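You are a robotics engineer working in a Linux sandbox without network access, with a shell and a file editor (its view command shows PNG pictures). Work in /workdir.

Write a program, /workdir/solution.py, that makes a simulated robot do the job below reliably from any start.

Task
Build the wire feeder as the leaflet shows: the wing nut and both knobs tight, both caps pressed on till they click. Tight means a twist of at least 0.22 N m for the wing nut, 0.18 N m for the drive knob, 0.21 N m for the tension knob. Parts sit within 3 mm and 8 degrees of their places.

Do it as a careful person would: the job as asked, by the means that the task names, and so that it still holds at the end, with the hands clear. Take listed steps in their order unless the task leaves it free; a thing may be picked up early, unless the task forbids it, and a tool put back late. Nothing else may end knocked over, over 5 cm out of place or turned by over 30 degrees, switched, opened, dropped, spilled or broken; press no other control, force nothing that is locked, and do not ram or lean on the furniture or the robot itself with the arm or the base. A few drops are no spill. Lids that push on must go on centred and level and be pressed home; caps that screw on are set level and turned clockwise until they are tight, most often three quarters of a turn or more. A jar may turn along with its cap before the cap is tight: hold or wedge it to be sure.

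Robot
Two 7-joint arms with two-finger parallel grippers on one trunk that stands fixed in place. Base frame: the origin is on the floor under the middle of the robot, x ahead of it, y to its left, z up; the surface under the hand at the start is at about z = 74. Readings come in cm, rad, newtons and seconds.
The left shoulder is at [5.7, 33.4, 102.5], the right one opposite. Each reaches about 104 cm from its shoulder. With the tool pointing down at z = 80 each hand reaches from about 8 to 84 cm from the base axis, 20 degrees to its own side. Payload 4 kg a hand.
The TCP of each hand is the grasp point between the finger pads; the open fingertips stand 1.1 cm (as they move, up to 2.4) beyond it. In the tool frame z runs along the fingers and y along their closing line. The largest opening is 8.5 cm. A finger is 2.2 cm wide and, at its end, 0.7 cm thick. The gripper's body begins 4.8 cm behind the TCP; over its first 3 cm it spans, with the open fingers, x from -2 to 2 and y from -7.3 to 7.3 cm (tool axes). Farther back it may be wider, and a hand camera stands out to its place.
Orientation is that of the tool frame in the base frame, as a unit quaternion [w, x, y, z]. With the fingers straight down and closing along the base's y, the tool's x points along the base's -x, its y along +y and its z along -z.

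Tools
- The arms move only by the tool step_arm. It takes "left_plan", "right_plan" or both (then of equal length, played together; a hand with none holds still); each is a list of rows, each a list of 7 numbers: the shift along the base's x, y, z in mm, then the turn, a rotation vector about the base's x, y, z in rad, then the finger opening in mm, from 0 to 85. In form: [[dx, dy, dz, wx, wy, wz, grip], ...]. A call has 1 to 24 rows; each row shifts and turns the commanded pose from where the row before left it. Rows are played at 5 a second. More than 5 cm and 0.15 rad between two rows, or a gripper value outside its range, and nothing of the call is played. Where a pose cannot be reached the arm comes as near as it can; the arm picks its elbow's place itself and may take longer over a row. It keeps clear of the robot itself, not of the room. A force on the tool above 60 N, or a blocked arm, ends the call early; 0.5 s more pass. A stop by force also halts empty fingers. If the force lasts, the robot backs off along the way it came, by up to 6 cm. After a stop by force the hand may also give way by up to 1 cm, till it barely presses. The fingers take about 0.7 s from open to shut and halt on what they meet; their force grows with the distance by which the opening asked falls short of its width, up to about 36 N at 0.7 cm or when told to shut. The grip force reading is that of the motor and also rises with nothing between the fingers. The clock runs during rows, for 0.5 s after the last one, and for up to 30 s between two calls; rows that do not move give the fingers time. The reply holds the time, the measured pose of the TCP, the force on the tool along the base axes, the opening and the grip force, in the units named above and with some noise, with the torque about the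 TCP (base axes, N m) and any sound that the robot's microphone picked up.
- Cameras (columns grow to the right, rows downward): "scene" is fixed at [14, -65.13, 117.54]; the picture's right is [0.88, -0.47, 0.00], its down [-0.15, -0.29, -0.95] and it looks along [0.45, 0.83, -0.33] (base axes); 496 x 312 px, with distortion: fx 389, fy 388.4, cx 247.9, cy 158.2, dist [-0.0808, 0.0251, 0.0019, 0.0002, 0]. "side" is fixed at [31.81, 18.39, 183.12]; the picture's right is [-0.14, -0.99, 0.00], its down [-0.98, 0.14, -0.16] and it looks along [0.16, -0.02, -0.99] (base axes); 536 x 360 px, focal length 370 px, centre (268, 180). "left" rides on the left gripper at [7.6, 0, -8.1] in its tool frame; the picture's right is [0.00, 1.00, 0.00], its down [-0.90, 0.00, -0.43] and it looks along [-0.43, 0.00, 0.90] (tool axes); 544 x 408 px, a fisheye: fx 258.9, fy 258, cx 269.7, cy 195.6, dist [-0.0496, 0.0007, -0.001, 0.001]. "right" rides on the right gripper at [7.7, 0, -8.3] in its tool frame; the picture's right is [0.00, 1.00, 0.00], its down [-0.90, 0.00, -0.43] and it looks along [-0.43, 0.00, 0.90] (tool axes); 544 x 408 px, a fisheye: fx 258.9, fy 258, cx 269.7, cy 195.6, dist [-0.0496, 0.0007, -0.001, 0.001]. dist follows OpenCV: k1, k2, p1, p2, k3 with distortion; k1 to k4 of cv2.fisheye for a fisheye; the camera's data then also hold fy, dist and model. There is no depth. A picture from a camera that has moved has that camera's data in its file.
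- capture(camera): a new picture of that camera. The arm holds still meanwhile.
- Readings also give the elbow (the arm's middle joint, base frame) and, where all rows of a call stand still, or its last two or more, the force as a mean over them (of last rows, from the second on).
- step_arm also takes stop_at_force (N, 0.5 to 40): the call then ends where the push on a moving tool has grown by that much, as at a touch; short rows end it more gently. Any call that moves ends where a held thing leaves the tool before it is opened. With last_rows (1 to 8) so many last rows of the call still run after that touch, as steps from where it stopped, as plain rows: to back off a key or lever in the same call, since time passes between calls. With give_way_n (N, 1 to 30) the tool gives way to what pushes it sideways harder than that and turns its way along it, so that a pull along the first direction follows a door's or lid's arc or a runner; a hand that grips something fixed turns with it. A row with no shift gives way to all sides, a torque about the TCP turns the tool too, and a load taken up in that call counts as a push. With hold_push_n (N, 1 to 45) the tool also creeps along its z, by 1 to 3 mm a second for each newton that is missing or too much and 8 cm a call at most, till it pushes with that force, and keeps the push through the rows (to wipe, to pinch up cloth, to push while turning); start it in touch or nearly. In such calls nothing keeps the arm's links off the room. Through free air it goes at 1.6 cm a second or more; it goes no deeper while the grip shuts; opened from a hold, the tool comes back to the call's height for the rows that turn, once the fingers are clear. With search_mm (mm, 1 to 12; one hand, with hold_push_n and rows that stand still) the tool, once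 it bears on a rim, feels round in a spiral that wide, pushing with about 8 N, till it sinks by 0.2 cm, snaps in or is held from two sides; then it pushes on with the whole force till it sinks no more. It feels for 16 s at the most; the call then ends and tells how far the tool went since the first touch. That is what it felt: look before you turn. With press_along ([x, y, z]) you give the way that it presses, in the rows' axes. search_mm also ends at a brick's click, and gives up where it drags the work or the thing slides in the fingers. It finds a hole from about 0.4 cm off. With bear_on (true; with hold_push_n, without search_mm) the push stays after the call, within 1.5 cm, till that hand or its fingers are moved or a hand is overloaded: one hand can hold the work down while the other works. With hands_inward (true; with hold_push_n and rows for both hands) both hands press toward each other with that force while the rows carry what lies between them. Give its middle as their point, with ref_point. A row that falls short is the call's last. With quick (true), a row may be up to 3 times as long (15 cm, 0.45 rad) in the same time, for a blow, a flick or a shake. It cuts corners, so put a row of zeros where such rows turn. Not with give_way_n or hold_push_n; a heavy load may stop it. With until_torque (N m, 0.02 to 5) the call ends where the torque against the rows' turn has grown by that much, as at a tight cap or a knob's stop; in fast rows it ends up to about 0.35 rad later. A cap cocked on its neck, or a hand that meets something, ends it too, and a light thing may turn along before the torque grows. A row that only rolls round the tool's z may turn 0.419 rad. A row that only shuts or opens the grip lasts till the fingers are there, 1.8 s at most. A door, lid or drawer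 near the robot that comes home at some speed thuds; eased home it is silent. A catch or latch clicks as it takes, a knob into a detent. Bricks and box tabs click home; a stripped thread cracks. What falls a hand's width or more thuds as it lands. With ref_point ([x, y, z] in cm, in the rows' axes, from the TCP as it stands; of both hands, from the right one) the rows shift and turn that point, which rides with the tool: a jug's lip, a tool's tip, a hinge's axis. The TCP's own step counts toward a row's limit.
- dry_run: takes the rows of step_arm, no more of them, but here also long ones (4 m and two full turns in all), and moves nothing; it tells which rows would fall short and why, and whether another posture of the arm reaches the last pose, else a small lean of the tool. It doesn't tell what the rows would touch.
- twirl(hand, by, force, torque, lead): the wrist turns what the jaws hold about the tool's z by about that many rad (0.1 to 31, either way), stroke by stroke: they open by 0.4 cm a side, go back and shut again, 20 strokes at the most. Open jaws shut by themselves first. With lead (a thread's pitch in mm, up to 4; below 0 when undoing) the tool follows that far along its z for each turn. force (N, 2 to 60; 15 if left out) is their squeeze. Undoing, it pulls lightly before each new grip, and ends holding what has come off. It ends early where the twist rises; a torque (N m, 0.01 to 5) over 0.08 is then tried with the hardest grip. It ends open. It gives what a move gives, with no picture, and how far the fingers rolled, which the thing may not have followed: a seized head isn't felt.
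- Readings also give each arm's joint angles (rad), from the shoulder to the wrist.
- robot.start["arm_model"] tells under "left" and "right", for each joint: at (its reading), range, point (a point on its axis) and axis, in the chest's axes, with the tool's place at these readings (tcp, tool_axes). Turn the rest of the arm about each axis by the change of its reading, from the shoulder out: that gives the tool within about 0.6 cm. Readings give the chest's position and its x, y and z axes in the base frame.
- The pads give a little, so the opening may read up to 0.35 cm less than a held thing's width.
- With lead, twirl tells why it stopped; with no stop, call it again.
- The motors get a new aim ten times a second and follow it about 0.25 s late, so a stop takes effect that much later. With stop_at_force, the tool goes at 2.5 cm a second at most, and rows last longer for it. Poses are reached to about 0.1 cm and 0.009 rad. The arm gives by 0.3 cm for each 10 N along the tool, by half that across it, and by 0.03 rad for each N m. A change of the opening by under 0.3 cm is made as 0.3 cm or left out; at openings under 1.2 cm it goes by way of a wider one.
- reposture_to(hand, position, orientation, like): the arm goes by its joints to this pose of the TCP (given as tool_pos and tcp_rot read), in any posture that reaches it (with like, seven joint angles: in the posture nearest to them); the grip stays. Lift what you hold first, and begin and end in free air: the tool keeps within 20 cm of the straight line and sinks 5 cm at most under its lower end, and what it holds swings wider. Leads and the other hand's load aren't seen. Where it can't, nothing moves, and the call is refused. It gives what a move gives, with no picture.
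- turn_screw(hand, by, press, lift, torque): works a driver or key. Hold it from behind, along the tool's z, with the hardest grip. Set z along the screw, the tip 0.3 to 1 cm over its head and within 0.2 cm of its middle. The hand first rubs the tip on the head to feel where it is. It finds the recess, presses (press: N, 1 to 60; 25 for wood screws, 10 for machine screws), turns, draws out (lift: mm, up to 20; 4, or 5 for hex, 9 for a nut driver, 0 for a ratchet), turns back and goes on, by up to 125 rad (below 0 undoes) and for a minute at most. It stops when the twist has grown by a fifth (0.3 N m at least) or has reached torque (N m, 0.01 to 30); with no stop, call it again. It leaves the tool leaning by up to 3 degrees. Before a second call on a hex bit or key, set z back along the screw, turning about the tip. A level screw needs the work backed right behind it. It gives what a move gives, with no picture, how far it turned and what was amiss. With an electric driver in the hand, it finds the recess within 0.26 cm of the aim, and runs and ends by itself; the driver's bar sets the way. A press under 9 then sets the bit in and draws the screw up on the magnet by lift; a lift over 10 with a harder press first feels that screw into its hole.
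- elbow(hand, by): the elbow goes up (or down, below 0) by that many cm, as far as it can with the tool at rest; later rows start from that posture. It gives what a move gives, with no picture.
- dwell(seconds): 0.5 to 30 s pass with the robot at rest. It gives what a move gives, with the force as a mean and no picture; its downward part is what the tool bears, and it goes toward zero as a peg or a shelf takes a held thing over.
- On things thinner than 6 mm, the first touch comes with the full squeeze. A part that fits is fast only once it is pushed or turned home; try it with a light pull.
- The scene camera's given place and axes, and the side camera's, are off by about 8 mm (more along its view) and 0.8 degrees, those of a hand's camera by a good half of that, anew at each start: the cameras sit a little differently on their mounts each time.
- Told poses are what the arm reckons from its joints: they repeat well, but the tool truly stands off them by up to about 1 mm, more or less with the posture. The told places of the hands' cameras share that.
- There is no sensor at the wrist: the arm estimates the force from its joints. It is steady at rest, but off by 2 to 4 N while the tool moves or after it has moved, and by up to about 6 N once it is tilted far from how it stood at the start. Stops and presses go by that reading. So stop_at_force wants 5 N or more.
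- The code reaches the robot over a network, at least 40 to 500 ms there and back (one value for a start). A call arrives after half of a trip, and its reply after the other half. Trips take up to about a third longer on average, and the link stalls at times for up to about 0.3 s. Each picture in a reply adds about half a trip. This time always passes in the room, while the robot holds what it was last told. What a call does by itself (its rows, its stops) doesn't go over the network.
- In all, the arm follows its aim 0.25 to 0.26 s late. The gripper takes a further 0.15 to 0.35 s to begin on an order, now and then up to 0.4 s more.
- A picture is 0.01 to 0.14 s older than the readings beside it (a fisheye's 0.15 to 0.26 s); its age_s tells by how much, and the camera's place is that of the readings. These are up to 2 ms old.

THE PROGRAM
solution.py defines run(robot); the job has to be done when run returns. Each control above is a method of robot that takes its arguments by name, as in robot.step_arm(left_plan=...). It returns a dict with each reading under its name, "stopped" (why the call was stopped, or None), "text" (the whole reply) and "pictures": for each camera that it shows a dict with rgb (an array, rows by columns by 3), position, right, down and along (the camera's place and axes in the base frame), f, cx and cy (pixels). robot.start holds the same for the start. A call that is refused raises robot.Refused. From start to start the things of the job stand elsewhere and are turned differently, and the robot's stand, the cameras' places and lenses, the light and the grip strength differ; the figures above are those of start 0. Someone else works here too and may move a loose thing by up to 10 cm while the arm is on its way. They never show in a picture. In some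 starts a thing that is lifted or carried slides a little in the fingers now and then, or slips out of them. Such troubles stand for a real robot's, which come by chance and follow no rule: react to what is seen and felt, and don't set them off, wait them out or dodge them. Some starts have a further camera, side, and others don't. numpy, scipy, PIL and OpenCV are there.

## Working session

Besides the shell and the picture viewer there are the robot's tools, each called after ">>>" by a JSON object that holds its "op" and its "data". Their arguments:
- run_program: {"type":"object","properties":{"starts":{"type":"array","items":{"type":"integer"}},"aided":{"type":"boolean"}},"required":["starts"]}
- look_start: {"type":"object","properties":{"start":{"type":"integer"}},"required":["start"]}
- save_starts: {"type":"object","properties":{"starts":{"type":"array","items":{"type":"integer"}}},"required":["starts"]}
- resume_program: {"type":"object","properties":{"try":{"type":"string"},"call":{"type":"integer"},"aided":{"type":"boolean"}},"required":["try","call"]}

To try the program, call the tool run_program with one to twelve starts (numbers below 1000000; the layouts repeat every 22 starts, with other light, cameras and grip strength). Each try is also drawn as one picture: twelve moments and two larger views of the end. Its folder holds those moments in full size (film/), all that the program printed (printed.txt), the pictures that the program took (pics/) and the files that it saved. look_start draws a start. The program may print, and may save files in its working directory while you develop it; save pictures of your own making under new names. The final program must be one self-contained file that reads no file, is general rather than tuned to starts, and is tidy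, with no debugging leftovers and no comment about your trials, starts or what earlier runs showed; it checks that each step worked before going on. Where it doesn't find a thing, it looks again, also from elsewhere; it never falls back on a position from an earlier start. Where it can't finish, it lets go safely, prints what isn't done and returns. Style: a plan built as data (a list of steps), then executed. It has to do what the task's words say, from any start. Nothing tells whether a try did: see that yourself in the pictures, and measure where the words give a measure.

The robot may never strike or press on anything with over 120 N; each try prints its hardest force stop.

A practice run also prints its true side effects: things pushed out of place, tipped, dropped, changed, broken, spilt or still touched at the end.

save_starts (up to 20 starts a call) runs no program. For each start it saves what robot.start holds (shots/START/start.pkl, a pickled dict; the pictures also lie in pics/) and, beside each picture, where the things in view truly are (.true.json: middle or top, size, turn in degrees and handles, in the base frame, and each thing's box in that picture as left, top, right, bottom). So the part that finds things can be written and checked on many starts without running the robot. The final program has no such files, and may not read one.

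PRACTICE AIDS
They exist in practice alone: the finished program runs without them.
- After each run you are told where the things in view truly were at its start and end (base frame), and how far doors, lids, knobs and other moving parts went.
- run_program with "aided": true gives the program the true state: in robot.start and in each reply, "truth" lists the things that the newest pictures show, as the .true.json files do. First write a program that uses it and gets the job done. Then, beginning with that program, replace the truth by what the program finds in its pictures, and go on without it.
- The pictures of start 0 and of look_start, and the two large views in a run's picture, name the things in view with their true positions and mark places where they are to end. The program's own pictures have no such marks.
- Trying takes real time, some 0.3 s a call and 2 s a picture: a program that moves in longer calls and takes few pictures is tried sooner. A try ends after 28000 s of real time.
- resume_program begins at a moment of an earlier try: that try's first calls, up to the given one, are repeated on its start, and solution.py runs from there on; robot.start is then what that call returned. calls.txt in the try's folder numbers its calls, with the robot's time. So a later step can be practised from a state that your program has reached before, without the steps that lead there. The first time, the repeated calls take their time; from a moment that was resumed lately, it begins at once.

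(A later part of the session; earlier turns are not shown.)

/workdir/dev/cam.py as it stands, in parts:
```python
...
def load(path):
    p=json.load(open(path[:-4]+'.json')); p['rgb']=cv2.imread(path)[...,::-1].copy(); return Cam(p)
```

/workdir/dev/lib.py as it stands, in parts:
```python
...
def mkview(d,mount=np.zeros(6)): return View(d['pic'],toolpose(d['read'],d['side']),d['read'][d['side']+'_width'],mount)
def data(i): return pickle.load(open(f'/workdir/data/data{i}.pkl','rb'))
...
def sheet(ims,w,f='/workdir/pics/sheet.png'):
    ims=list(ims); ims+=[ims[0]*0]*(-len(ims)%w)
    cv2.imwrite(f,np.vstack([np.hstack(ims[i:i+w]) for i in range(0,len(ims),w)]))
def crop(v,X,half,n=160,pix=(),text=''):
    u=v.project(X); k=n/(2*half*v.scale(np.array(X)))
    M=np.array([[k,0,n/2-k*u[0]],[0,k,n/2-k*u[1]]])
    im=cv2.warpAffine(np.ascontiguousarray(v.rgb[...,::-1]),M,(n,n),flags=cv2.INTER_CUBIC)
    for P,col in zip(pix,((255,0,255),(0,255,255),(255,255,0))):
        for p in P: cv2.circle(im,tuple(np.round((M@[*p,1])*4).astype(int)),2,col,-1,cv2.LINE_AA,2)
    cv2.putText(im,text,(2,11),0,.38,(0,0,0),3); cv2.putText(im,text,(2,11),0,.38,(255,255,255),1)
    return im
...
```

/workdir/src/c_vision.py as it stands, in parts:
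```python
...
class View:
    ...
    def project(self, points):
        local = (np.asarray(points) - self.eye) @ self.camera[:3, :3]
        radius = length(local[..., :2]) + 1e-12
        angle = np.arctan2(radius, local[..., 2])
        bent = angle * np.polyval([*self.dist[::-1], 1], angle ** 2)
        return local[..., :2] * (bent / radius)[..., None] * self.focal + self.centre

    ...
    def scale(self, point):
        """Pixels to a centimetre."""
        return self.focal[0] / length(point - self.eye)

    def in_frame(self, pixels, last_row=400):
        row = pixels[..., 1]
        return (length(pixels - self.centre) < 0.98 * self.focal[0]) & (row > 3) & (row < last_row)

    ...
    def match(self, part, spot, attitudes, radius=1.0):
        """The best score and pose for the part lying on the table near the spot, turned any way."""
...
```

```bash
cd /workdir; cat dev/lib.py dev/mv2.py dev/t_survey.py dev/t_cal.py; cat solution.py; ls runs; head -c 3000 dump.txt
```

```text
import sys,pickle,glob,time,json
for f in sorted(glob.glob('/workdir/src/[a-y]_*.py')): exec(compile(open(f).read(),f,'exec'))
np.set_printoptions(precision=2,suppress=True,linewidth=170)
STARTS=(1,2,3,6,7,9,11,13,17,18)
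def toolpose(r,s):
    T=shift(*r[s+'_tool_pos']); q=r[s+'_tcp_rot']; T[:3,:3]=Rotation.from_quat([*q[1:],q[0]]).as_matrix(); return T
def mkview(d,mount=np.zeros(6)): return View(d['pic'],toolpose(d['read'],d['side']),d['read'][d['side']+'_width'],mount)
def data(i): return pickle.load(open(f'/workdir/data/data{i}.pkl','rb'))
def tname(p): return 'small wire spool' if p.name=='spool' else p.name
def sheet(ims,w,f='/workdir/pics/sheet.png'):
    ims=list(ims); ims+=[ims[0]*0]*(-len(ims)%w)
    cv2.imwrite(f,np.vstack([np.hstack(ims[i:i+w]) for i in range(0,len(ims),w)]))
def crop(v,X,half,n=160,pix=(),text=''):
    u=v.project(X); k=n/(2*half*v.scale(np.array(X)))
    M=np.array([[k,0,n/2-k*u[0]],[0,k,n/2-k*u[1]]])
    im=cv2.warpAffine(np.ascontiguousarray(v.rgb[...,::-1]),M,(n,n),flags=cv2.INTER_CUBIC)
    for P,col in zip(pix,((255,0,255),(0,255,255),(255,255,0))):
        for p in P: cv2.circle(im,tuple(np.round((M@[*p,1])*4).astype(int)),2,col,-1,cv2.LINE_AA,2)
    cv2.putText(im,text,(2,11),0,.38,(0,0,0),3); cv2.putText(im,text,(2,11),0,.38,(255,255,255),1)
    return im
def truepose(p,t):
    yaw=t['yaw']
    if p is WING_NUT and t['tilt']>45: R=turn(z=yaw+90)@turn(y=-90)
    elif p is WING_NUT: R=turn(z=yaw+90)
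    else: R=turn(z=yaw)
    return shift(*t['centre'])@R@shift(*-p.shape.middle)
import numpy as np
from scipy.spatial.transform import Rotation as Rot
def q2R(q): return Rot.from_quat([q[1],q[2],q[3],q[0]])
DOWN=Rot.from_matrix([[-1,0,0],[0,1,0],[0,0,-1]])
def yawR(d,pitch=0): return Rot.from_euler('z',d,degrees=True)*Rot.from_euler('y',-pitch,degrees=True)*DOWN
def ext(w): return np.sqrt(5.71**2-(w/2-.55)**2)-4.35+1.1
STD=('clock','left_','right_','chest','left joints','right joints')
class Arm:
    def __init__(s,robot,side):
        s.r=robot; s.side=side; s.last=robot.start; s.g=min(85,s.last[side+'_width']*10); s.sync()
    def sync(s):
        s.p=np.array(s.last[s.side+'_tool_pos'],float); s.R=q2R(s.last[s.side+'_tcp_rot'])
        y=s.R.apply([0,1,0]); yaw=np.degrees(np.arctan2(-y[0],y[1]))
        z=s.R.apply([0,0,1]); s.pitch=np.degrees(np.arctan2(z[0]*np.cos(np.radians(yaw))+z[1]*np.sin(np.radians(yaw)),-z[2]))
        sg=1 if s.side=='left' else -1
        guess=sg*(2.6-s.last[s.side+'_joint angles'][6])*62
        s.yaw=guess+(yaw-guess+180)%360-180
    def go(s,p=None,yaw=None,pitch=None,g=None,v=4.0,w=0.14,n=1,**kw):
        p=s.p if p is None else np.array(p,float); g=s.g if g is None else g
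        yaw=s.yaw if yaw is None else yaw; pitch=s.pitch if pitch is None else pitch
        d=p-s.p; ang=np.radians(np.hypot(yaw-s.yaw,pitch-s.pitch))
        n=int(max(n,np.ceil(np.linalg.norm(d)/v),np.ceil(ang/w)))
        Rs=[s.R]+[yawR(s.yaw+(yaw-s.yaw)*t,s.pitch+(pitch-s.pitch)*t) for t in np.arange(1,n+1)/n]
        rows=[[float(x) for x in [*(d*10/n),*(b*a.inv()).as_rotvec(),g]] for a,b in zip(Rs,Rs[1:])]
        for i in range(0,n,24):
            s.last=s.r.step_arm(**{s.side+'_plan':rows[i:i+24]},**kw)
            if s.last['stopped']: break
        s.p=p; s.R=Rs[-1]; s.g=g; s.yaw=yaw; s.pitch=pitch
        if s.last['stopped'] or 'hold_push_n' in kw: s.sync()
        elif np.linalg.norm(s.p-s.last[s.side+'_tool_pos'])>0.5:
            print('short',s.p,s.last[s.side+'_tool_pos']); s.sync()
        return s.last
    def cap(s): return s.r.capture(camera=s.side)
    def say(A,tag):
        r=A.last; s=A.side
        extra=[l[:230] if not l.startswith('stopped') else l[:70] for l in r['text'].split('\n') if not l.startswith(STD)]
        print(f"{r['clock']:.1f} {tag}",r[s+'_tool_pos'],'F',r[s+'_ft_force'],'T',r[s+'_wrist_torque'],'w',r[s+'_width'],r[s+'_grip_force'],'j7',r[s+'_joint angles'][6],*extra)
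    def truth(A,n,quiet=False):
        r=A.cap()
        for t in r['truth']:
            if t['name']==n:
                if not quiet: print('  truth',n,t['centre'],t['yaw'],t['tilt'])
                return t
        print('  truth',n,'not seen')
    def tcp(s,G,w,yaw,pitch,delta,xi=0): return np.array(G)-yawR(yaw,pitch).apply([xi,0,ext(w)-delta])
    def near(s,yaw,period=180,mid=None):
        mid=(90 if s.side=='left' else -90) if mid is None else mid
        return mid+(yaw-mid+period/2)%period-period/2
OFF=np.array([.03,.1])
def pick(A,n,c,w,tip,yaw=0,dyaw=None,off=0,mid=None,period=180):
    for _ in range(2):
        A.go([c[0],c[1],93] if np.hypot(c[0]-6,abs(c[1])-33)<66 else [c[0]-8,c[1],90],yaw=A.near(0,360),pitch=0,g=w*10+14); t=A.truth(n,True); c=np.array(t['centre'][:2])+OFF
    a=np.radians(t['yaw']); c=c+off*np.array([np.cos(a),np.sin(a)])
    if dyaw is not None: yaw=A.near(t['yaw']+dyaw,period,mid)
    e=ext(w)
    A.go([*c,74+tip+e+6],yaw); A.go([*c,74+tip+e],v=1.5); A.go(g=0); A.say(n+' shut'); A.go([*c,86]); A.go([min(c[0],64),c[1],96])
    return t,yaw
def insert(A,n,xy,top,rest,w,tip,yaw,z=96,search=True):
    e=ext(w)+tip
    A.go([*xy,z],yaw); A.go([*xy,top+.5+e],v=2,n=3); A.say('hover'); A.truth(n)
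    A.go([*xy,rest+e-.2],v=.4,stop_at_force=6); A.say('in')
    if A.p[2]>top+e-.25 and search:
        A.go(n=2,hold_push_n=8,search_mm=4); A.say('search')
        A.go([*A.p[:2],rest+e-.2],v=.4,stop_at_force=6); A.say('in')
    A.truth(n)
def release(A,n,w,z=96):
    A.go(g=w*10+7); A.go([*A.p[:2],z]); A.truth(n)
exec(open('/workdir/dev/lib.py').read())
cal=pickle.load(open('/workdir/data/cal.pkl','rb')); ims=[]; S={}
for i in STARTS:
    D=data(i); T={}
    for d in D[:8]:
        for t in d['truth']: T[t['name']]=t
    t0=time.time(); B=Bench(); f=B.find_feeder([mkview(d) for d in D if d['tag']=='survey']); F=cal[i,'left'][1]
    V=[mkview(d,cal[i,d['side']][0]) for d in D if d['tag']=='survey']; t1=time.time()
    B.feeder=F; log=[]; ag=B.agreed
    def agreed(p,s): r=ag(p,s); log.append((p,r[0],s[0][1])); return r
    B.agreed=agreed; B.loose=B.sight(V,PARTS); t2=time.time(); B.map(V); t3=time.time()
    bad=[(p.name,None if p not in B.loose else middle_of(p,B.loose[p])-T[tname(p)]['centre']) for p in PARTS if p not in B.loose or length(middle_of(p,B.loose[p])-T[tname(p)]['centre'])>.4 or (p.period and abs(wrapped(heading(B.loose[p])-heading(truepose(p,T[tname(p)])),90 if p is ROLL else 360))>10)]
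    for p in PARTS:
        c=np.array(T[tname(p)]['centre'])
        S.setdefault(p.name,[]).append([max([s for q,s,x in log if q is p and (length((x-c)[:2])<2.5)==k],default=0) for k in(True,False)])
    print(i,f[:2,3]-F[:2,3],round(wrapped(heading(f)+90,180),1),len(log),np.round([t1-t0,t2-t1,t3-t2],1),bad)
    im=np.dstack([np.clip(128+B.gap*12,0,255)*(B.gap>0)+(B.gap<=0)*30]*3).astype(np.uint8)
    for p,P in B.loose.items(): cv2.circle(im,tuple(B.cell_of(middle_of(p,P)).astype(int)),4,(0,0,255),-1)
    ims.append(im[::-1,::-1][:,40:-30])
for n,s in S.items(): s=np.array(s); print(n.ljust(16),s[:,0].min().round(2),s[:,1].max().round(2),(s[:,0]-s[:,1]).min().round(2))
sheet(ims,4)
exec(open('/workdir/dev/lib.py').read())
out={}; old=pickle.load(open('/workdir/data/cal.pkl','rb')); X=[]
for i in STARTS:
    D=data(i); b=[t for d in D for t in d['truth'] if t['name']=='feeder base'][0]
    F=shift(*b['centre'][:2],TABLE+PLATE)@turn(z=b['yaw'])
    for s in('left','right'):
        V=[mkview(d) for d in D if d['side']==s and d['tag'] in('cal','survey')]
        m,f,e=calibrate(V,F@shift(.4,-.3)@turn(z=1)); out[i,s]=m,f
        X.append([*f[:3,3]-F[:3,3],heading(f)+90,e])
        # where narrow fingers appear
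        V2=[mkview(d,m) for d in D if d['side']==s and d['read'][s+'_width']<5.7][:8]; r=[]
        for v in V2:
            u,n=v.pixels_and_normals(v.tool,*pad_edges(v.opening)); t,ok=v.nearest_edges(u,n,3); r.append(((t-u)*n).sum(1).reshape(6,6))
        X[-1]+=list(np.median(np.array(r),axis=(0,2)))
X=np.array(X); print(X.mean(0),X.std(0),abs(X).max(0),sep='\n')
pickle.dump(out,open('/workdir/data/cal.pkl','wb'))
import sys; sys.path.insert(0,'/workdir/dev')
from mv2 import *
def run(robot):
    for s,c in(('left',[38,38]),('right',[38,-20])):
      A=Arm(robot,s); A.go([*c,85],A.near(0,360))
      for g in(0,20,50,85):
        A.go([*c,74.6+ext(g/10)],g=g,n=4); A.go([*c,73.2+ext(g/10)],v=.08,stop_at_force=5); z=A.p[2]
        r=robot.dwell(seconds=1); print(s,g,round(z-74,2),round(ext(g/10),2),r[s+'_tool_pos'],r[s+'_ft_force'],r[s+'_width'])
        A.go(n=5,hold_push_n=5); print('   ',A.p[2]-74,A.last[s+'_ft_force']); A.go([*c,79])
      A.go([*c,100])
002_start0
003_start0
004_start0
005_start0
006_start0
007_start0
008_start0
009_start0
010_start0
011_start0
012_start1
012_start3
013_start11
013_start13
013_start17
013_start18
013_start2
013_start6
013_start7
013_start9
014_start0
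START 0 ['scene', 'right', 'left', 'side'] [44.07, 31.72, 103.96] [45.47, -6.79, 109.28] [0.01, -0.0, 102.49]
    brake disc [40.3, 30.3, 74.5] [4.4, 4.4, 1.0] -179.0 0 [74.0, 75.0] []
    brake spring [46.9, 13.7, 75.0] [1.8, 1.7, 2.0] 3.0 0 [74.0, 76.0] []
    drive knob [69.9, -10.5, 75.4] [2.6, 2.6, 2.8] 75.0 0 [74.0, 76.8] []
    drive roll [52.6, -12.9, 74.6] [3.0, 3.0, 1.2] 166.0 0 [74.0, 75.2] []
    feeder base [57.0, 14.0, 82.0] [28.0, 14.4, 16.0] -90.0 0 [74.0, 90.0] []
    inlet guide [67.0, -16.9, 75.3] [3.6, 1.6, 2.6] -168.0 0 [74.0, 76.6] []
    outlet guide [48.8, -5.3, 75.3] [4.0, 1.6, 2.6] -91.0 0 [74.0, 76.6] []
    pivot cap [34.8, -2.1, 74.8] [2.0, 2.0, 1.6] -73.0 0 [74.0, 75.5] []
    pressure arm [75.1, 13.4, 75.5] [10.9, 5.4, 3.0] 118.0 0 [74.0, 77.0] []
    pressure roller [63.0, -10.1, 74.6] [2.9, 2.9, 1.2] 114.0 0 [74.0, 75.2] []
    roller cap [71.2, 1.2, 74.7] [1.7, 1.7, 1.4] -7.0 0 [74.0, 75.4] []
    shaft spacer [44.7, 5.2, 74.5] [2.2, 2.2, 1.0] 1.0 0 [74.0, 75.0] []
    small wire spool [56.2, 44.1, 76.9] [10.0, 10.0, 5.8] -16.0 0 [74.0, 79.8] []
    spool washer [69.3, 25.9, 74.5] [3.6, 3.6, 1.0] -46.0 0 [74.0, 75.0] []
    tension knob [78.2, -13.6, 75.5] [3.2, 3.2, 3.0] 135.0 0 [74.0, 77.0] []
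    wing nut [66.9, 37.9, 74.8] [3.6, 1.7, 2.1] 132.0 90 [74.0, 75.7] []
START 1 ['scene', 'right', 'left', 'side'] [45.33, 29.97, 108.92] [50.27, -20.79, 104.96] [0.01, 0.01, 102.48]
    brake disc [41.9, 21.1, 74.5] [4.4, 4.4, 1.0] -82.0 0 [74.0, 75.0] []
    brake spring [73.5, 26.1, 75.0] [1.8, 1.7, 2.0] 54.0 0 [74.0, 76.0] []
    drive knob [41.8, 0.6, 75.4] [2.6, 2.6, 2.8] -66.0 0 [74.0, 76.8] []
    drive roll [69.7, 14.7, 74.6] [3.0, 3.0, 1.2] -80.0 0 [74.0, 75.2] []
    inlet guide [51.5, -8.5, 75.3] [3.6, 1.6, 2.6] -65.0 0 [74.0, 76.6] []
    outlet guide [60.7, -8.9, 75.3] [4.0, 1.6, 2.6] -53.0 0 [74.0, 76.6] []
    pivot cap [71.4, 2.5, 74.8] [2.0, 2.0, 1.6] 114.0 0 [74.0, 75.5] []
    pressure arm [77.5, -20.0, 75.5] [10.9, 5.4, 3.0] 3.0 0 [74.0, 77.0] []
    pressure roller [39.7, -5.0, 74.6] [2.9, 2.9, 1.2] 17.0 0 [74.0, 75.2] []
    roller cap [45.2, -14.8, 74.7] [1.7, 1.7, 1.4] 12.0 0 [74.0, 75.4] []
    shaft spacer [68.6, -7.7, 74.5] [2.2, 2.2, 1.0] 46.0 0 [74.0, 75.0] []
    short tube [54.3, -23.7, 75.2] [12.4, 2.5, 2.5] 0.0 0 [74.0, 76.5] []
    small wire spool [47.1, 37.3, 76.9] [10.0, 10.0, 5.8] 94.0 0 [74.0, 79.8] []
    spool washer [65.7, 34.5, 74.5] [3.6, 3.6, 1.0] 71.0 0 [74.0, 75.0] []
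    tension knob [66.4, -13.1, 75.5] [3.2, 3.2, 3.0] 163.0 0 [74.0, 77.0] []
    wing nut [45.6, 9.9, 74.8] [3.6, 1.7, 2.1] -156.0 90 [74.0, 75.7] []
START 2 ['scene', 'right', 'left', 'side'] [44.59, 31.02, 104.91] [53.51, -9.46, 99.88] [0.0, -0.0, 102.49]
    brake disc [75.0, 30.1, 74.5] [4.4, 4.4, 1.0] -166.0 0 [74.0, 75.0] []
    brake spring [68.0, 35.3, 75.0] [1.8, 1.7, 2.0] 58.0 0 [74.0, 76.0] []
    drive knob [60.9, -8.3, 75.4] [2.6, 2.6, 2.8] 103.0 0 [74.0, 76.8] []
    drive roll [74.3, -13.5, 74.6
```

View /workdir/start0/pics/000_side.png

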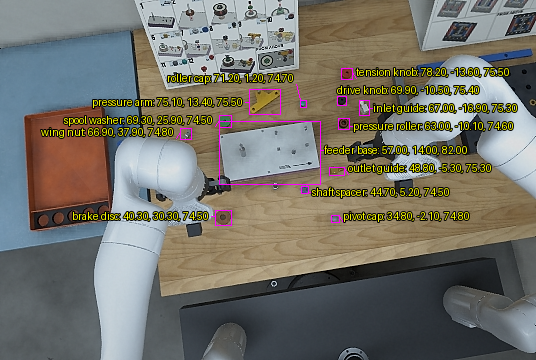

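View /workdir/start0/pics/000_scene.png

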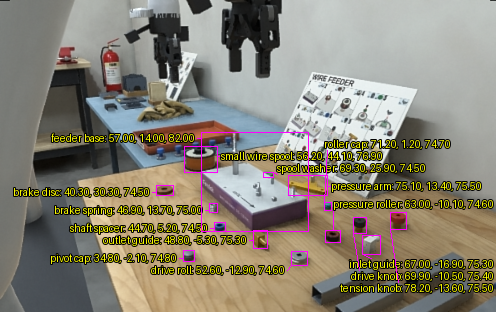

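```bash
cd /workdir; python3 - <<'E'
import re,numpy as np
S={}
for l in open('dump.txt'):
    if l.startswith('START'): i=int(l.split()[1]); S[i]={}; print(l.strip()[:110])
    else:
        m=re.match(r'\s+(.*?) \[(.*?)\] \[(.*?)\] (\S+) (\S+)',l)
        S[i][m[1]]=([float(x) for x in m[2].split(',')],float(m[4]),m[3])
names=sorted({n for s in S.values() for n in s})
for n in names:
    print(n.ljust(17),' '.join('%d,%d'%tuple(S[i][n][0][:2]) if n in S[i] else '-' for i in S))
E
ls runs/011_start0 runs/011_start0/pics | head -30; ls pics
```

```text
START 0 ['scene', 'right', 'left', 'side'] [44.07, 31.72, 103.96] [45.47, -6.79, 109.28] [0.01, -0.0, 102.49]
START 1 ['scene', 'right', 'left', 'side'] [45.33, 29.97, 108.92] [50.27, -20.79, 104.96] [0.01, 0.01, 102.48]
START 2 ['scene', 'right', 'left', 'side'] [44.59, 31.02, 104.91] [53.51, -9.46, 99.88] [0.0, -0.0, 102.49]
START 3 ['scene', 'right', 'left', 'side'] [49.95, 21.44, 105.14] [50.77, -19.53, 100.73] [0.01, -0.02, 102.49
START 4 ['scene', 'right', 'left', 'side'] [50.38, 37.34, 105.93] [45.43, -6.96, 108.91] [-0.02, 0.0, 102.49]
START 5 ['scene', 'right', 'left', 'side'] [49.79, 21.81, 103.43] [52.26, -14.91, 101.39] [0.01, 0.0, 102.49]
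START 6 ['scene', 'right', 'left', 'side'] [51.0, 18.73, 102.01] [41.53, -19.78, 108.18] [0.0, -0.0, 102.47]
START 7 ['scene', 'right', 'left', 'side'] [42.51, 17.54, 108.81] [48.61, -24.24, 104.99] [-0.0, 0.0, 102.5]
START 8 ['scene', 'right', 'left', 'side'] [47.57, 26.18, 106.33] [43.71, -14.24, 110.44] [0.0, -0.01, 102.47]
START 9 ['scene', 'right', 'left', 'side'] [49.52, 22.33, 103.39] [47.3, -26.73, 108.65] [0.01, -0.01, 102.48]
START 10 ['scene', 'right', 'left', 'side'] [44.8, 10.51, 109.43] [40.66, -21.48, 109.61] [-0.0, -0.0, 102.48]
START 11 ['scene', 'right', 'left', 'side'] [43.81, 13.9, 107.59] [45.73, -29.34, 109.85] [-0.0, 0.01, 102.49]
START 12 ['scene', 'right', 'left', 'side'] [47.74, 25.9, 105.58] [49.94, -21.65, 104.27] [-0.0, -0.0, 102.49]
START 13 ['scene', 'right', 'left', 'side'] [43.76, 14.06, 110.6] [51.03, -18.72, 99.83] [0.0, 0.01, 102.49]
START 14 ['scene', 'right', 'left', 'side'] [44.35, 12.14, 104.44] [51.47, -25.99, 103.22] [-0.01, 0.01, 102.4
START 15 ['scene', 'right', 'left', 'side'] [44.25, 12.45, 106.76] [48.14, -25.2, 104.36] [-0.0, 0.01, 102.48]
START 16 ['scene', 'right', 'left', 'side'] [54.93, 31.24, 100.07] [44.38, -12.07, 110.21] [-0.0, -0.01, 102.4
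START 17 ['scene', 'right', 'left', 'side'] [44.39, 11.92, 105.71] [46.53, -28.04, 101.73] [0.01, 0.02, 102.47
START 18 ['scene', 'right', 'left', 'side'] [50.03, 21.07, 99.58] [47.8, -25.9, 108.89] [0.0, -0.0, 102.48]
START 19 ['scene', 'right', 'left', 'side'] [51.95, 15.94, 100.58] [46.38, -28.32, 105.83] [0.03, -0.0, 102.49
brake disc        40,30 41,21 75,30 57,22 83,44 72,24 54,35 72,20 68,27 73,29 66,13 71,13 75,24 71,28 74,25 70,19 77,29 74,12 62,29 45,-1
brake spring      46,13 73,26 68,35 75,14 78,22 75,36 73,30 72,29 54,30 38,-5 70,20 42,2 50,33 48,19 46,-12 67,-12 67,36 43,0 76,18 80,34
drive knob        69,-10 41,0 60,-8 73,-4 63,-3 44,12 45,11 71,-28 46,-13 69,-35 37,-7 74,3 54,-15 70,5 55,-36 58,-14 52,22 55,-31 69,8 82,-21
drive roll        52,-12 69,14 74,-13 42,-21 64,-9 55,-20 82,-27 35,-16 55,-29 67,-24 51,-27 58,-31 79,-21 58,-26 63,-30 67,-18 44,-20 76,-24 77,-14 48,-13
feeder base       57,14 - - 57,-6 - - 57,4 - - - 57,-6 57,-1 - 57,-1 - - - - - 57,4
inlet guide       67,-16 51,-8 45,4 46,-31 39,-17 57,-12 41,0 72,-15 50,-18 79,-21 61,-33 49,-23 64,-22 54,-19 68,-11 40,-1 85,3 44,-26 45,3 72,-21
magnet            - - - - 47,57 - - - 47,47 47,42 - - - - - - 57,52 - 47,42 -
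outlet guide      48,-5 60,-8 59,-15 35,-15 75,-15 50,-15 61,-26 53,-21 67,-30 75,-12 59,-29 40,-15 41,12 43,-9 43,-34 61,-23 43,-14 71,-24 65,-23 36,-20
pivot cap         34,-2 71,2 81,14 68,-23 46,-3 63,-13 65,-21 63,-14 80,-25 55,-25 72,-30 39,-27 45,-16 46,-20 68,-19 76,-9 67,-11 64,-34 63,-29 43,-11
pressure arm      75,13 77,-20 77,0 87,-35 69,8 74,9 73,4 73,-1 71,-4 72,-6 69,-9 72,-20 73,1 69,-21 71,15 72,1 52,-1 76,0 73,-4 73,9
pressure roller   63,-10 39,-5 73,7 53,-25 63,-20 41,-15 45,-27 40,-2 66,-15 44,-23 43,-34 64,-31 69,-16 60,-33 42,-26 46,-20 61,-11 48,-20 57,-30 47,-24
roller cap        71,1 45,-14 69,-17 70,0 68,29 68,-6 50,-22 69,-23 46,-20 79,10 74,-11 41,-33 39,5 80,-19 70,-29 73,-22 48,7 72,5 52,-27 60,-14
shaft spacer      44,5 68,-7 44,-12 42,-8 69,22 73,-8 74,-9 61,-28 69,12 72,-23 62,-23 45,-12 65,-29 73,-9 78,-3 45,15 74,-22 50,-11 51,-20 67,-18
short tube        - 54,-23 59,-23 - - 54,-28 - 54,-33 - - - - 54,-28 - 54,-43 54,-33 - 59,-38 - -
small wire spool  56,44 47,37 49,39 41,10 58,40 42,30 61,25 61,27 44,27 57,25 33,16 44,24 37,30 38,27 37,16 49,29 52,31 49,28 40,16 47,30
spool washer      69,25 65,34 74,13 62,15 71,35 58,30 74,21 43,33 69,35 35,11 46,22 76,25 60,42 69,-2 51,12 69,28 86,35 72,24 71,21 70,26
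tension knob      78,-13 66,-13 50,-3 76,-17 44,5 79,-20 70,-28 71,11 78,-16 60,-28 73,-21 59,-21 41,-4 79,4 83,-31 37,-10 79,12 78,-31 72,-29 71,-4
wing nut          66,37 45,9 43,14 62,-29 72,0 67,31 51,26 77,7 67,18 69,4 40,3 68,-4 76,11 64,17 43,-7 44,8 87,18 45,4 70,-17 77,-9
runs/011_start0:
calls.txt
film
film.png
pics
printed.txt
solution.py

runs/011_start0/pics:
351_right.json
351_right.png
354_right.json
354_right.png
356_right.json
356_right.png
369_right.json
369_right.png
372_left.json
372_left.png
374_left.json
374_left.png
383_left.json
383_left.png
385_left.json
385_left.png
387_left.json
387_left.png
389_left.json
389_left.png
391_left.json
sheet.png
sheet2.png
```

```bash
cd /workdir; cat runs/011_start0/solution.py; cut -c1-220 runs/011_start0/printed.txt | head -120
```

```text
import sys; sys.path.insert(0,'/workdir/dev')
from mv2 import *
def run(robot):
    robot.start=robot.dwell(seconds=.5)
    L=Arm(robot,'left'); R=Arm(robot,'right')
    def at(u,v): return np.array([57+v,14-u])+OFF
    def press(A,n,w):
        for f in (10,20,30):
            A.go(n=4,hold_push_n=f); A.say('push'); A.truth(n)
        release(A,n,w)
    n='pivot cap'; pick(R,n,[34.8,-2.1],2,.2); R.go([50,0,96]); R.go([55,0,96]); e=ext(2)+.2
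    # hand over by the table to the left arm
    R.go([42,8,90]); R.go([42,8,75+e]); R.go([42,8,73.8+e],v=.3,stop_at_force=5); R.say('down'); release(R,n,2); R.go([45,-30,98],-90)
    pick(L,n,[42,8],2,.2); insert(L,n,at(2.8,4.85),80.7,79.8,2,.2,90,search=False); press(L,n,2)
    n='roller cap'; c=np.array([71.2,1.2])+OFF; e=ext(1.7)+.2
    L.go([64,6,90],0,g=31); L.truth(n); L.go([*c,78+e]); L.say('over'); L.go([*c,74+e],v=1.5); L.say('at'); L.go(g=0); L.go([*c,79+e]); L.go([66,4,86]); L.go([62,7,96])
    insert(L,n,at(7,1.55),81.8,81,1.7,.2,180,search=False); press(L,n,1.7); L.go([45,35,98],90)
    n='tension knob'; c=np.array([78.2,-13.6])+OFF; G=np.r_[c,76.25]
    p=R.tcp(G,3.2,0,20,.7); R.go(p+[-8,0,12],0,20,g=46); R.truth(n); R.go(p+[0,0,5]); R.go(p,v=1.5); R.say('at'); R.go(g=0); R.say('shut'); R.go(p+[0,0,8]); R.truth(n)
    p=R.tcp([60,-14,76.25],3.2,0,20,.7); R.go(p+[0,0,10]); R.go(p+[0,0,1]); R.go(p-[0,0,.3],v=.3,stop_at_force=5); R.say('down'); R.truth(n); release(R,n,3.2)
    pick(R,n,[60,-14],3.2,1.6); insert(R,n,at(11.5,4.85),81.2,79.8,3.2,1.6,-10,search=False)
    # own strokes
    A=R; xy=A.p[:2].copy()
    for i in range(14):
        y0=A.yaw; n=11
        rows=[[0,0,-1.25*.4/6.283,0,0,-.4,0]]*n
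        A.last=robot.step_arm(right_plan=rows,until_torque=.3); A.g=0; A.say('turn'); st=A.last['stopped']; A.truth('tension knob')
        if st: break
        A.go(g=40); A.last=robot.step_arm(right_plan=[[0,0,0,0,0,.4,40]]*n); A.sync(); A.go(g=0)
827.7 pivot cap shut [34.84, -1.98, 76.68] F [-0.7, 0.6, -1.8] T [-0.07, -0.06, 0.19] w 2.0 35.6 j7 1.656
837.8 down [42.04, 7.97, 76.7] F [-1.1, 0.0, 0.4] T [-0.04, -0.06, -0.02] w 2.0 35.4 j7 1.792 stopped in row 5 (right hand): the force on the tool changed by as muc
  truth pivot cap [42.0, 8.0, 74.8] -73.0 0
853.1 pivot cap shut [42.04, 8.1, 76.56] F [0.2, 1.8, 2.2] T [-0.22, 0.09, -0.04] w 1.96 35.9 j7 1.984
860.6 hover [61.79, 11.42, 83.69] F [1.7, 1.0, 2.4] T [-0.03, 0.25, -0.02] w 1.96 35.7 j7 1.065
  truth pivot cap [61.8, 11.3, 81.9] 18.0 0
862.4 in [61.84, 11.35, 82.51] F [-1.3, 0.8, 7.1] T [-0.01, 0.11, -0.05] w 1.96 35.9 j7 1.061
  truth pivot cap [61.8, 11.2, 80.7] 18.0 0
864.1 push [61.85, 11.32, 82.5] F [-2.5, 1.2, 10.2] T [0.0, 0.15, -0.05] w 1.96 35.8 j7 1.061
  truth pivot cap [61.9, 11.2, 80.7] 18.0 0
865.7 push [61.8, 11.33, 82.41] F [-7.2, 2.7, 20.3] T [-0.02, 0.22, -0.06] w 1.96 35.9 j7 1.063 heard: snap
  truth pivot cap [61.8, 11.2, 80.6] 18.0 0
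867.3 push [61.8, 11.3, 82.17] F [-10.2, 3.5, 27.0] T [-0.01, 0.25, -0.09] w 1.96 35.5 j7 1.061
  truth pivot cap [61.8, 11.2, 80.6] 21.0 0
  truth pivot cap [61.8, 11.2, 80.6] 21.0 0
  truth roller cap [71.2, 1.2, 74.7] -7.0 0
875.6 over [71.15, 1.14, 80.59] F [0.0, -0.3, 0.8] T [0.06, 0.1, -0.07] w 3.12 0.0 j7 2.646 stops so far: 1, the hardest at 60 N
876.8 at [71.23, 1.21, 76.66] F [0.1, 1.3, 2.4] T [-0.13, 0.06, -0.04] w 3.12 0.1 j7 2.621 stops so far: 1, the hardest at 60 N
889.2 hover [58.5, 6.86, 84.85] F [-0.1, 0.6, 1.2] T [-0.08, 0.21, 0.02] w 1.67 36.0 j7 -0.414 stops so far: 1, the hardest at 60 N
  truth roller cap [58.5, 6.8, 82.9] 172.0 0
890.8 in [58.53, 6.86, 83.39] F [0.2, -0.4, 1.5] T [0.15, 0.1, 0.02] w 1.67 36.0 j7 -0.412 stops so far: 1, the hardest at 60 N
  truth roller cap [58.5, 6.8, 81.5] 172.0 0
892.4 push [58.52, 6.88, 82.65] F [-2.2, 2.5, 6.8] T [-0.11, 0.04, -0.03] w 1.67 35.5 j7 -0.41 stops so far: 1, the hardest at 60 N
  truth roller cap [58.5, 6.8, 80.7] 172.0 0
894.0 push [58.57, 6.82, 82.62] F [-6.1, 4.4, 19.8] T [-0.11, 0.04, 0.0] w 1.67 35.5 j7 -0.412 stops so far: 1, the hardest at 60 N
  truth roller cap [58.6, 6.8, 80.7] 172.0 0
895.6 push [58.73, 6.76, 82.4] F [-5.2, 3.8, 26.5] T [0.01, 0.13, 0.01] w 1.67 35.7 j7 -0.412 stops so far: 1, the hardest at 60 N
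  truth roller cap [58.7, 6.7, 80.7] 172.0 0
  truth roller cap [58.5, 6.8, 80.7] 169.0 0
  truth tension knob [78.2, -13.6, 75.5] 135.0 0
908.5 at [77.68, -13.31, 77.78] F [-0.3, 1.1, -0.6] T [-0.17, -0.19, 0.07] w 4.64 0.1 j7 2.391 stops so far: 1, the hardest at 60 N
910.0 shut [77.68, -13.36, 77.91] F [-0.9, 2.3, -0.8] T [-0.36, -0.34, -0.05] w 3.08 35.5 j7 2.391 stops so far: 1, the hardest at 60 N
  truth tension knob [78.0, -13.4, 83.4] 135.0 3
916.0 down [59.49, -13.91, 77.98] F [-1.7, 2.0, -1.2] T [-0.42, -0.28, 0.03] w 3.08 36.0 j7 1.861 stops so far: 1, the hardest at 60 N stopped in row 5 (right hand): the force on the tool changed by as muc
  truth tension knob [59.8, -13.9, 75.5] 135.0 3
  truth tension knob [59.7, -13.9, 75.5] 135.0 0
926.4 tension knob shut [59.76, -13.76, 77.94] F [-1.3, 0.6, -0.1] T [-0.1, -0.21, 0.13] w 3.08 36.0 j7 2.367 stops so far: 1, the hardest at 60 N
933.8 hover [61.84, 2.68, 85.66] F [-1.1, 1.5, -2.2] T [-0.22, -0.29, 0.12] w 3.08 35.5 j7 2.168 stops so far: 1, the hardest at 60 N
  truth tension knob [61.8, 2.7, 83.2] 125.0 0
935.4 in [61.83, 2.64, 85.13] F [-1.3, 1.5, -1.2] T [-0.27, -0.17, 0.15] w 3.08 35.8 j7 2.166 stops so far: 1, the hardest at 60 N stopped in row 4 (right hand): the force on the tool changed by as muc
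  truth tension knob [61.7, 2.7, 82.7] 125.0 0
940.2 turn [61.81, 2.67, 85.06] F [-2.6, -1.4, -2.3] T [-0.2, -0.34, 0.12] w 3.08 36.1 j7 -1.621 stops so far: 1, the hardest at 60 N
  truth tension knob [61.8, 2.6, 82.6] -127.0 0
952.0 turn [61.78, 2.6, 84.92] F [-2.9, -1.3, -0.8] T [-0.07, -0.16, 0.09] w 3.19 36.1 j7 -1.642 stops so far: 1, the hardest at 60 N
  truth tension knob [61.8, 2.5, 82.0] -18.0 0
963.8 turn [61.79, 2.51, 84.87] F [-6.5, -2.0, -0.8] T [-0.18, -0.53, 0.01] w 3.17 35.6 j7 -1.67 stops so far: 1, the hardest at 60 N
  truth tension knob [61.8, 2.5, 81.9] 89.0 0
977.9 turn [61.78, 2.59, 84.76] F [-4.8, -1.9, -1.0] T [-0.2, -0.34, -0.03] w 3.12 36.3 j7 -1.625 stops so far: 1, the hardest at 60 N
  truth tension knob [61.8, 2.5, 81.8] -161.0 0
991.8 turn [61.79, 2.57, 84.62] F [-3.8, -2.2, -0.6] T [-0.11, -0.38, 0.05] w 3.19 36.0 j7 -1.665 stops so far: 1, the hardest at 60 N
  truth tension knob [61.8, 2.5, 81.7] -53.0 0
1003.5 turn [61.78, 2.56, 84.54] F [-4.3, -1.4, -1.1] T [-0.19, -0.24, 0.05] w 3.12 35.8 j7 -1.634 stops so far: 1, the hardest at 60 N
  truth tension knob [61.8, 2.5, 81.6] 55.0 0
1015.9 turn [61.8, 2.57, 84.4] F [-5.2, -2.2, -0.2] T [-0.1, -0.42, 0.1] w 3.17 36.0 j7 -1.655 stops so far: 1, the hardest at 60 N
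  truth tension knob [61.8, 2.5, 81.5] 163.0 0
1029.9 turn [61.81, 2.52, 84.28] F [-5.6, -2.0, -2.1] T [-0.01, -0.29, 0.22] w 3.17 35.9 j7 -1.623 stops so far: 1, the hardest at 60 N
  truth tension knob [61.8, 2.5, 81.4] -89.0 0
1045.5 turn [61.82, 2.52, 84.14] F [-4.7, -4.0, -1.2] T [-0.03, -0.13, 0.01] w 3.12 35.7 j7 -1.613 stops so far: 1, the hardest at 60 N
  truth tension knob [61.8, 2.5, 81.3] 21.0 0
1056.1 turn [61.87, 2.52, 84.11] F [1.1, 2.5, -2.3] T [-0.29, -0.05, -0.26] w 3.19 36.0 j7 0.045 stops so far: 1, the hardest at 60 N stopped in row 7 (right hand): the torque grew by the amount asked; th
  truth tension knob [61.8, 2.5, 81.3] -119.0 0
```

```bash
cd /workdir; cat runs/013_start2/solution.py; python3 - <<'E'
import pickle
s=pickle.load(open('shots/0/start.pkl','rb')) if __import__('os').path.exists('shots/0/start.pkl') else None
import os; print(os.listdir('shots')[:5])
print(s.keys()); print(s['arm_model']); print(s['text'])
E
```

```text
import sys,pickle,os,time; sys.path.insert(0,'/workdir/dev')
from mv2 import *
def run(robot):
    rng=np.random.default_rng(int(robot.start['left_tool_pos'][0]*100))
    A={'left':Arm(robot,'left'),'right':Arm(robot,'right')}; S={'left':1,'right':-1}
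    D=[]; T={}
    def shot(a,tag):
        r=a.cap(); p=r['pictures'][a.side]
        for t in r['truth']: T[t['name']]=t
        D.append(dict(tag=tag,side=a.side,pic=p,truth=r['truth'],read={k:v for k,v in a.last.items() if k not in('pictures','truth')},yaw=a.yaw,pitch=a.pitch))
    def park(s): a=A[s]; a.go([*a.p[:2]*[.9,1],max(a.p[2],97)]); a.go([36,42*S[s],102],40*S[s],0,g=85)
    for s in A: A[s].go([36,42*S[s],102],40*S[s],0)
    for s in A:
        a=A[s]; g=S[s]
        for x,y,z,yaw in ((48,36,98,10),(48,12,98,0),(68,12,97,180),(68,36,97,180)):
            a.go([x,y*g,z],yaw*g,0); shot(a,'survey')
        a.go([55,30*g,98]); park(s)
    b=np.array(T['feeder base']['centre'][:2])
    for s in A:
        a=A[s]; g=S[s]; sh=np.array([6,33.4*g]); d=b-sh; c=sh+d*min(1,64/np.linalg.norm(d))
        for yaw in (0,90,180,270):
            a.go([*c,96],yaw*g,0); shot(a,'cal')
        for n in sorted([n for n in T if n not in('feeder base',) and 'tube' not in n and T[n]['centre'][0]>30 and abs(T[n]['centre'][1]-b[1])<45],key=lambda n:T[n]['centre'][0]):
            if not any(k in n for k in('brake','drive','guide','cap','pressure','spacer','spool','tension','wing')): continue
            q=np.array(T[n]['centre'][:2])
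            if (q[1]>0)!=(g>0): continue
            for k,h in enumerate((13,7)):
                q=np.array(T[n]['centre'][:2]); d=q-sh; r=np.linalg.norm(d); az=np.degrees(np.arctan2(d[1],d[0]))
                if r>69: yaw=az+(0 if az*g<-5 else 180*g); pit=np.degrees(np.arcsin((r-68)/33))*(1 if az*g<-5 else -1)
                else: yaw=g*rng.uniform(20,250); pit=0
                if k==1 and r<=69: yaw=a.yaw
                z=74+h+(4 if 'wire' in n else 0)
                if abs(q[0]-57)<13 and abs(q[1]-b[1])<20: z=max(z,84)
                p=a.tcp([*q,z-1.5],4,yaw,pit,.5)
                if k==0:
                    near=lambda v:sh+(v[:2]-sh)*min(1,60/np.linalg.norm(v[:2]-sh))
                    a.go([*a.p[:2],max(a.p[2],88)]); a.go([*(a.p[:2]*[.97,1]),95]); a.go([*near(a.p),95]); a.go([*near(p),95],yaw,pit); a.go([p[0]*.97,p[1],95],g=int(max(T[n]['size'][0] if 'wire' not in n and 'arm' not in n else 3.4,2)*10+20))
                a.go(p); shot(a,n)
        a.go([*(a.p[:2]*[.95,1]),96]); park(s)
    key=tuple(robot.start['left_tool_pos'])
    for i in range(20):
        if tuple(pickle.load(open(f'/workdir/shots/{i}/start.pkl','rb'))['left_tool_pos'])==key: break
    pickle.dump(D,open(f'data{i}.pkl','wb')); print(i,len(D),os.getcwd(),a.last['clock'])
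['3', '8', '5', '17', '9']
dict_keys(['stopped', 'text', 'clock', 'left_tool_pos', 'left_tcp_rot', 'left_ft_force', 'left_wrist_torque', 'left_width', 'left_grip_force', 'left_joint angles', 'left_elbow', 'right_tool_pos', 'right_tcp_rot', 'right_ft_force', 'right_wrist_torque', 'right_width', 'right_grip_force', 'right_joint angles', 'right_elbow', 'chest position', 'chest axes', 'pictures', 'arm_model'])
{'left': {'at': [-0.68574, 0.31643, -0.9519, 1.64532, 0.26634, 1.31737, 2.8304], 'range': [[-3.05433, 3.05433], [-2.19911, 2.19911], [-3.05433, 3.05433], [0.03491, 2.53073], [-3.05433, 3.05433], [-2.04204, 2.04204], [-3.05433, 3.05433]], 'point': [[6.0, 33.0, -12.84], [5.66, 33.42, 0.0], [10.32, 38.06, 19.99], [15.24, 41.6, 40.15], [34.31, 34.85, 35.08], [44.07, 31.71, 32.43], [44.07, 31.71, 15.68]], 'axis': [[0.0, 0.0, -1.0], [-0.6332, 0.774, 0.0], [0.2409, 0.1971, 0.9503], [0.2318, 0.9392, -0.2535], [0.9219, -0.2952, -0.2508], [0.3053, 0.9523, 0.0014], [0.0003, 0.0014, -1.0]], 'slides': [False, False, False, False, False, False, False], 'tcp': [44.08, 31.73, 1.48], 'tool_axes': [[-1.0, -0.0009, -0.0003], [-0.0009, 1.0, 0.0014], [0.0003, 0.0014, -1.0]]}, 'right': {'at': [0.35465, 0.41731, -0.37682, 1.20864, 0.1494, 1.54252, 2.43543], 'range': [[-3.05433, 3.05433], [-2.19911, 2.19911], [-3.05433, 3.05433], [0.03491, 2.53073], [-3.05433, 3.05433], [-2.04204, 2.04204], [-3.05433, 3.05433]], 'point': [[6.0, -33.0, -12.84], [6.19, -33.5, 0.0], [14.4, -31.14, 19.23], [21.99, -27.7, 38.56], [37.44, -13.7, 38.06], [45.48, -6.81, 37.76], [45.46, -6.8, 21.02]], 'axis': [[0.0, 0.0, 1.0], [-0.3473, 0.9377, 0.0], [-0.38, -0.1408, -0.9142], [-0.6384, 0.7551, 0.1491], [-0.7606, -0.6486, 0.0284], [-0.6489, 0.7609, 0.0004], [0.0003, -0.0002, 1.0]], 'slides': [False, False, False, False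, False, False, False], 'tcp': [45.46, -6.79, 6.81], 'tool_axes': [[-1.0, -0.0001, 0.0003], [-0.0001, 1.0, 0.0002], [-0.0003, 0.0002, -1.0]]}}
clock: 0.0
left_tool_pos: [44.07, 31.72, 103.96]
left_tcp_rot: [0.0, -0.001, 1.0, 0.001]
left_ft_force: [0.0, 0.0, 0.0]
left_wrist_torque: [0.0, 0.0, 0.0]
left_width: 8.51
left_grip_force: 0.2
left_joint angles: [-0.686, 0.316, -0.951, 1.646, 0.267, 1.318, 2.831]
left_elbow: [15.2, 41.6, 142.6]
right_tool_pos: [45.47, -6.79, 109.28]
right_tcp_rot: [0.0, 0.0, 1.0, 0.0]
right_ft_force: [0.0, 0.0, 0.0]
right_wrist_torque: [0.0, 0.0, 0.0]
right_width: 8.51
right_grip_force: 0.0
right_joint angles: [0.354, 0.417, -0.377, 1.208, 0.15, 1.543, 2.435]
right_elbow: [22.0, -27.69, 141.0]
chest position: [0.01, -0.0, 102.49]
chest axes: [[1.0, 0.0, 0.0], [0.0, 1.0, 0.0], [0.0, 0.0, 1.0]]
```

```bash
cd /workdir; grep -l twirl runs/*/solution.py; grep -h twirl runs/*/solution.py | sort -u | cut -c1-260; grep -h -i -E "twirl|roll(ed)? |twist" runs/0*/printed.txt | cut -c1-420 | head -14; grep -h -E "arm (in|hover|search|shut)|truth pressure arm" -A1 runs/0{07,08,09,10}*/printed.txt | cut -c1-200 | head -20
```

```text
runs/008_start0/solution.py
runs/009_start0/solution.py
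runs/010_start0/solution.py
            A.last=robot.twirl(hand=A.side,by=12.56,force=30,torque=.3,lead=lead); A.say('twirl'); A.truth(n)
        L.last=robot.twirl(hand='left',by=6.28,force=30,torque=.3,lead=1.25); L.say('twirl'); L.truth(n); L.truth('brake spring')
        L.last=robot.twirl(hand='left',by=6.28,force=30,torque=.3,lead=1.25); L.say('twirl'); print(L.last['text'].split('\n')[-1]); L.truth(n); L.truth('brake spring')
214.3 twirl [56.98, 21.57, 92.07] F [-0.6, -0.4, -0.3] T [0.07, -0.04, 0.19] w 5.37 0.2 j7 1.154 fingers rolled: 6.283 strokes: 4
249.6 twirl [56.97, 21.47, 92.02] F [-0.2, 1.1, 0.7] T [-0.12, -0.05, 0.17] w 5.37 0.0 j7 1.148 fingers rolled: 6.283 strokes: 4
284.4 twirl [56.96, 21.54, 91.9] F [-0.9, 0.6, 1.4] T [-0.07, -0.04, 0.15] w 5.37 0.1 j7 1.134 fingers rolled: 6.283 strokes: 4
319.7 twirl [56.94, 21.59, 91.77] F [-1.0, 0.6, 0.8] T [-0.05, -0.13, 0.14] w 5.37 0.0 j7 1.141 fingers rolled: 6.283 strokes: 4
355.9 twirl [56.94, 21.64, 91.6] F [-0.1, 0.5, 0.1] T [-0.09, 0.04, 0.07] w 5.37 0.1 j7 1.143 fingers rolled: 6.283 strokes: 4
383.9 twirl [56.93, 21.58, 91.58] F [0.9, 1.4, -0.2] T [-0.11, 0.2, 0.06] w 5.37 0.1 j7 0.955 fingers rolled: 2.321 strokes: 4 stopped: the twist at the wrist rose to the torque asked for
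{'stopped': 'the twist at the wrist rose to the torque asked for', 'fingers rolled': 2.321, 'strokes': 4, 'pictures': {}}
478.9 drive roll shut [52.58, -12.8, 76.39] F [-0.5, 0.0, -0.3] T [0.06, -0.16, 0.21] w 2.99 35.4 j7 0.969
  truth drive roll [55.5, 7.0, 83.4] 180.0 0
  truth drive roll [55.5, 7.0, 80.4] 180.0 0
  truth drive roll [55.5, 7.0, 80.4] -180.0 0
570.8 twirl [55.46, 6.98, 85.22] F [0.5, 0.7, -2.6] T [-0.22, -0.03, -0.08] w 3.85 0.1 j7 -0.635 fingers rolled: 12.566 strokes: 6
632.5 twirl [55.51, 6.92, 85.04] F [-1.6, 0.9, -2.0] T [-0.15, -0.25, 0.05] w 3.85 0.1 j7 -0.654 fingers rolled: 12.566 strokes: 6
695.1 twirl [55.37, 6.94, 84.89] F [-0.4, 0.9, -1.9] T [-0.18, -0.12, 0.01] w 3.85 0.1 j7 -0.66 fingers rolled: 12.566 strokes: 6
  truth pressure arm [75.1, 13.4, 75.5] 118.0 0
733.5 shut [71.94, 16.09, 76.56] F [-0.2, 0.0, 0.6] T [-0.1, 0.09, 0.04] w 2.2 35.6 j7 0.752
  truth pressure arm [67.2, 5.4, 94.8] 118.0 0
742.7 hover [61.95, 3.05, 84.33] F [-1.6, 1.5, -0.2] T [-0.3, -0.13, -0.02] w 2.2 36.1 j7 -1.92
  truth pressure arm [60.4, 6.8, 83.2] -90.0 0
744.3 in [62.02, 3.05, 83.78] F [-0.6, 1.6, 0.5] T [-0.24, 0.03, -0.01] w 2.2 35.5 j7 -1.918 stopped in row 4 (left hand): the force on the tool changed by as much
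--
  truth pressure arm [60.2, 6.8, 80.3] -90.0 0
  truth pressure arm [60.2, 6.8, 80.3] -90.0 0
770.8 pressure roller shut [63.06, -9.97, 76.53] F [-0.9, 0.0, 0.6] T [0.06, -0.22, 0.14] w 2.88 35.6 j7 2.41
```

```bash
cd /workdir; cat > dev/t_fail.py <<'E'
exec(open('/workdir/dev/lib.py').read())
cal=pickle.load(open('/workdir/data/cal.pkl','rb')); ims=[]
for i,n in((3,'pressure arm'),(17,'pressure arm'),(6,'small wire spool')):
    D=data(i); T={t['name']:t for d in D for t in d['truth']}; c=np.array(T[n]['centre'])
    V=[mkview(d,cal[i,d['side']][0]) for d in D if d['tag']=='survey']
    V=sorted([v for v in V if v.in_frame(v.project(c))],key=lambda v:-v.scale(c))[:4]
    for v in V+[V[0]]*(4-len(V)):
        ims.append(crop(v,c,13,170)); r=v.rgb; v.rgb=np.dstack([v.things*255]*3); ims.append(crop(v,c,13,170,text=str(v.project(c).round()))); v.rgb=r
sheet(ims,8)
E
python3 dev/t_fail.py
```

```text
(no output)
```

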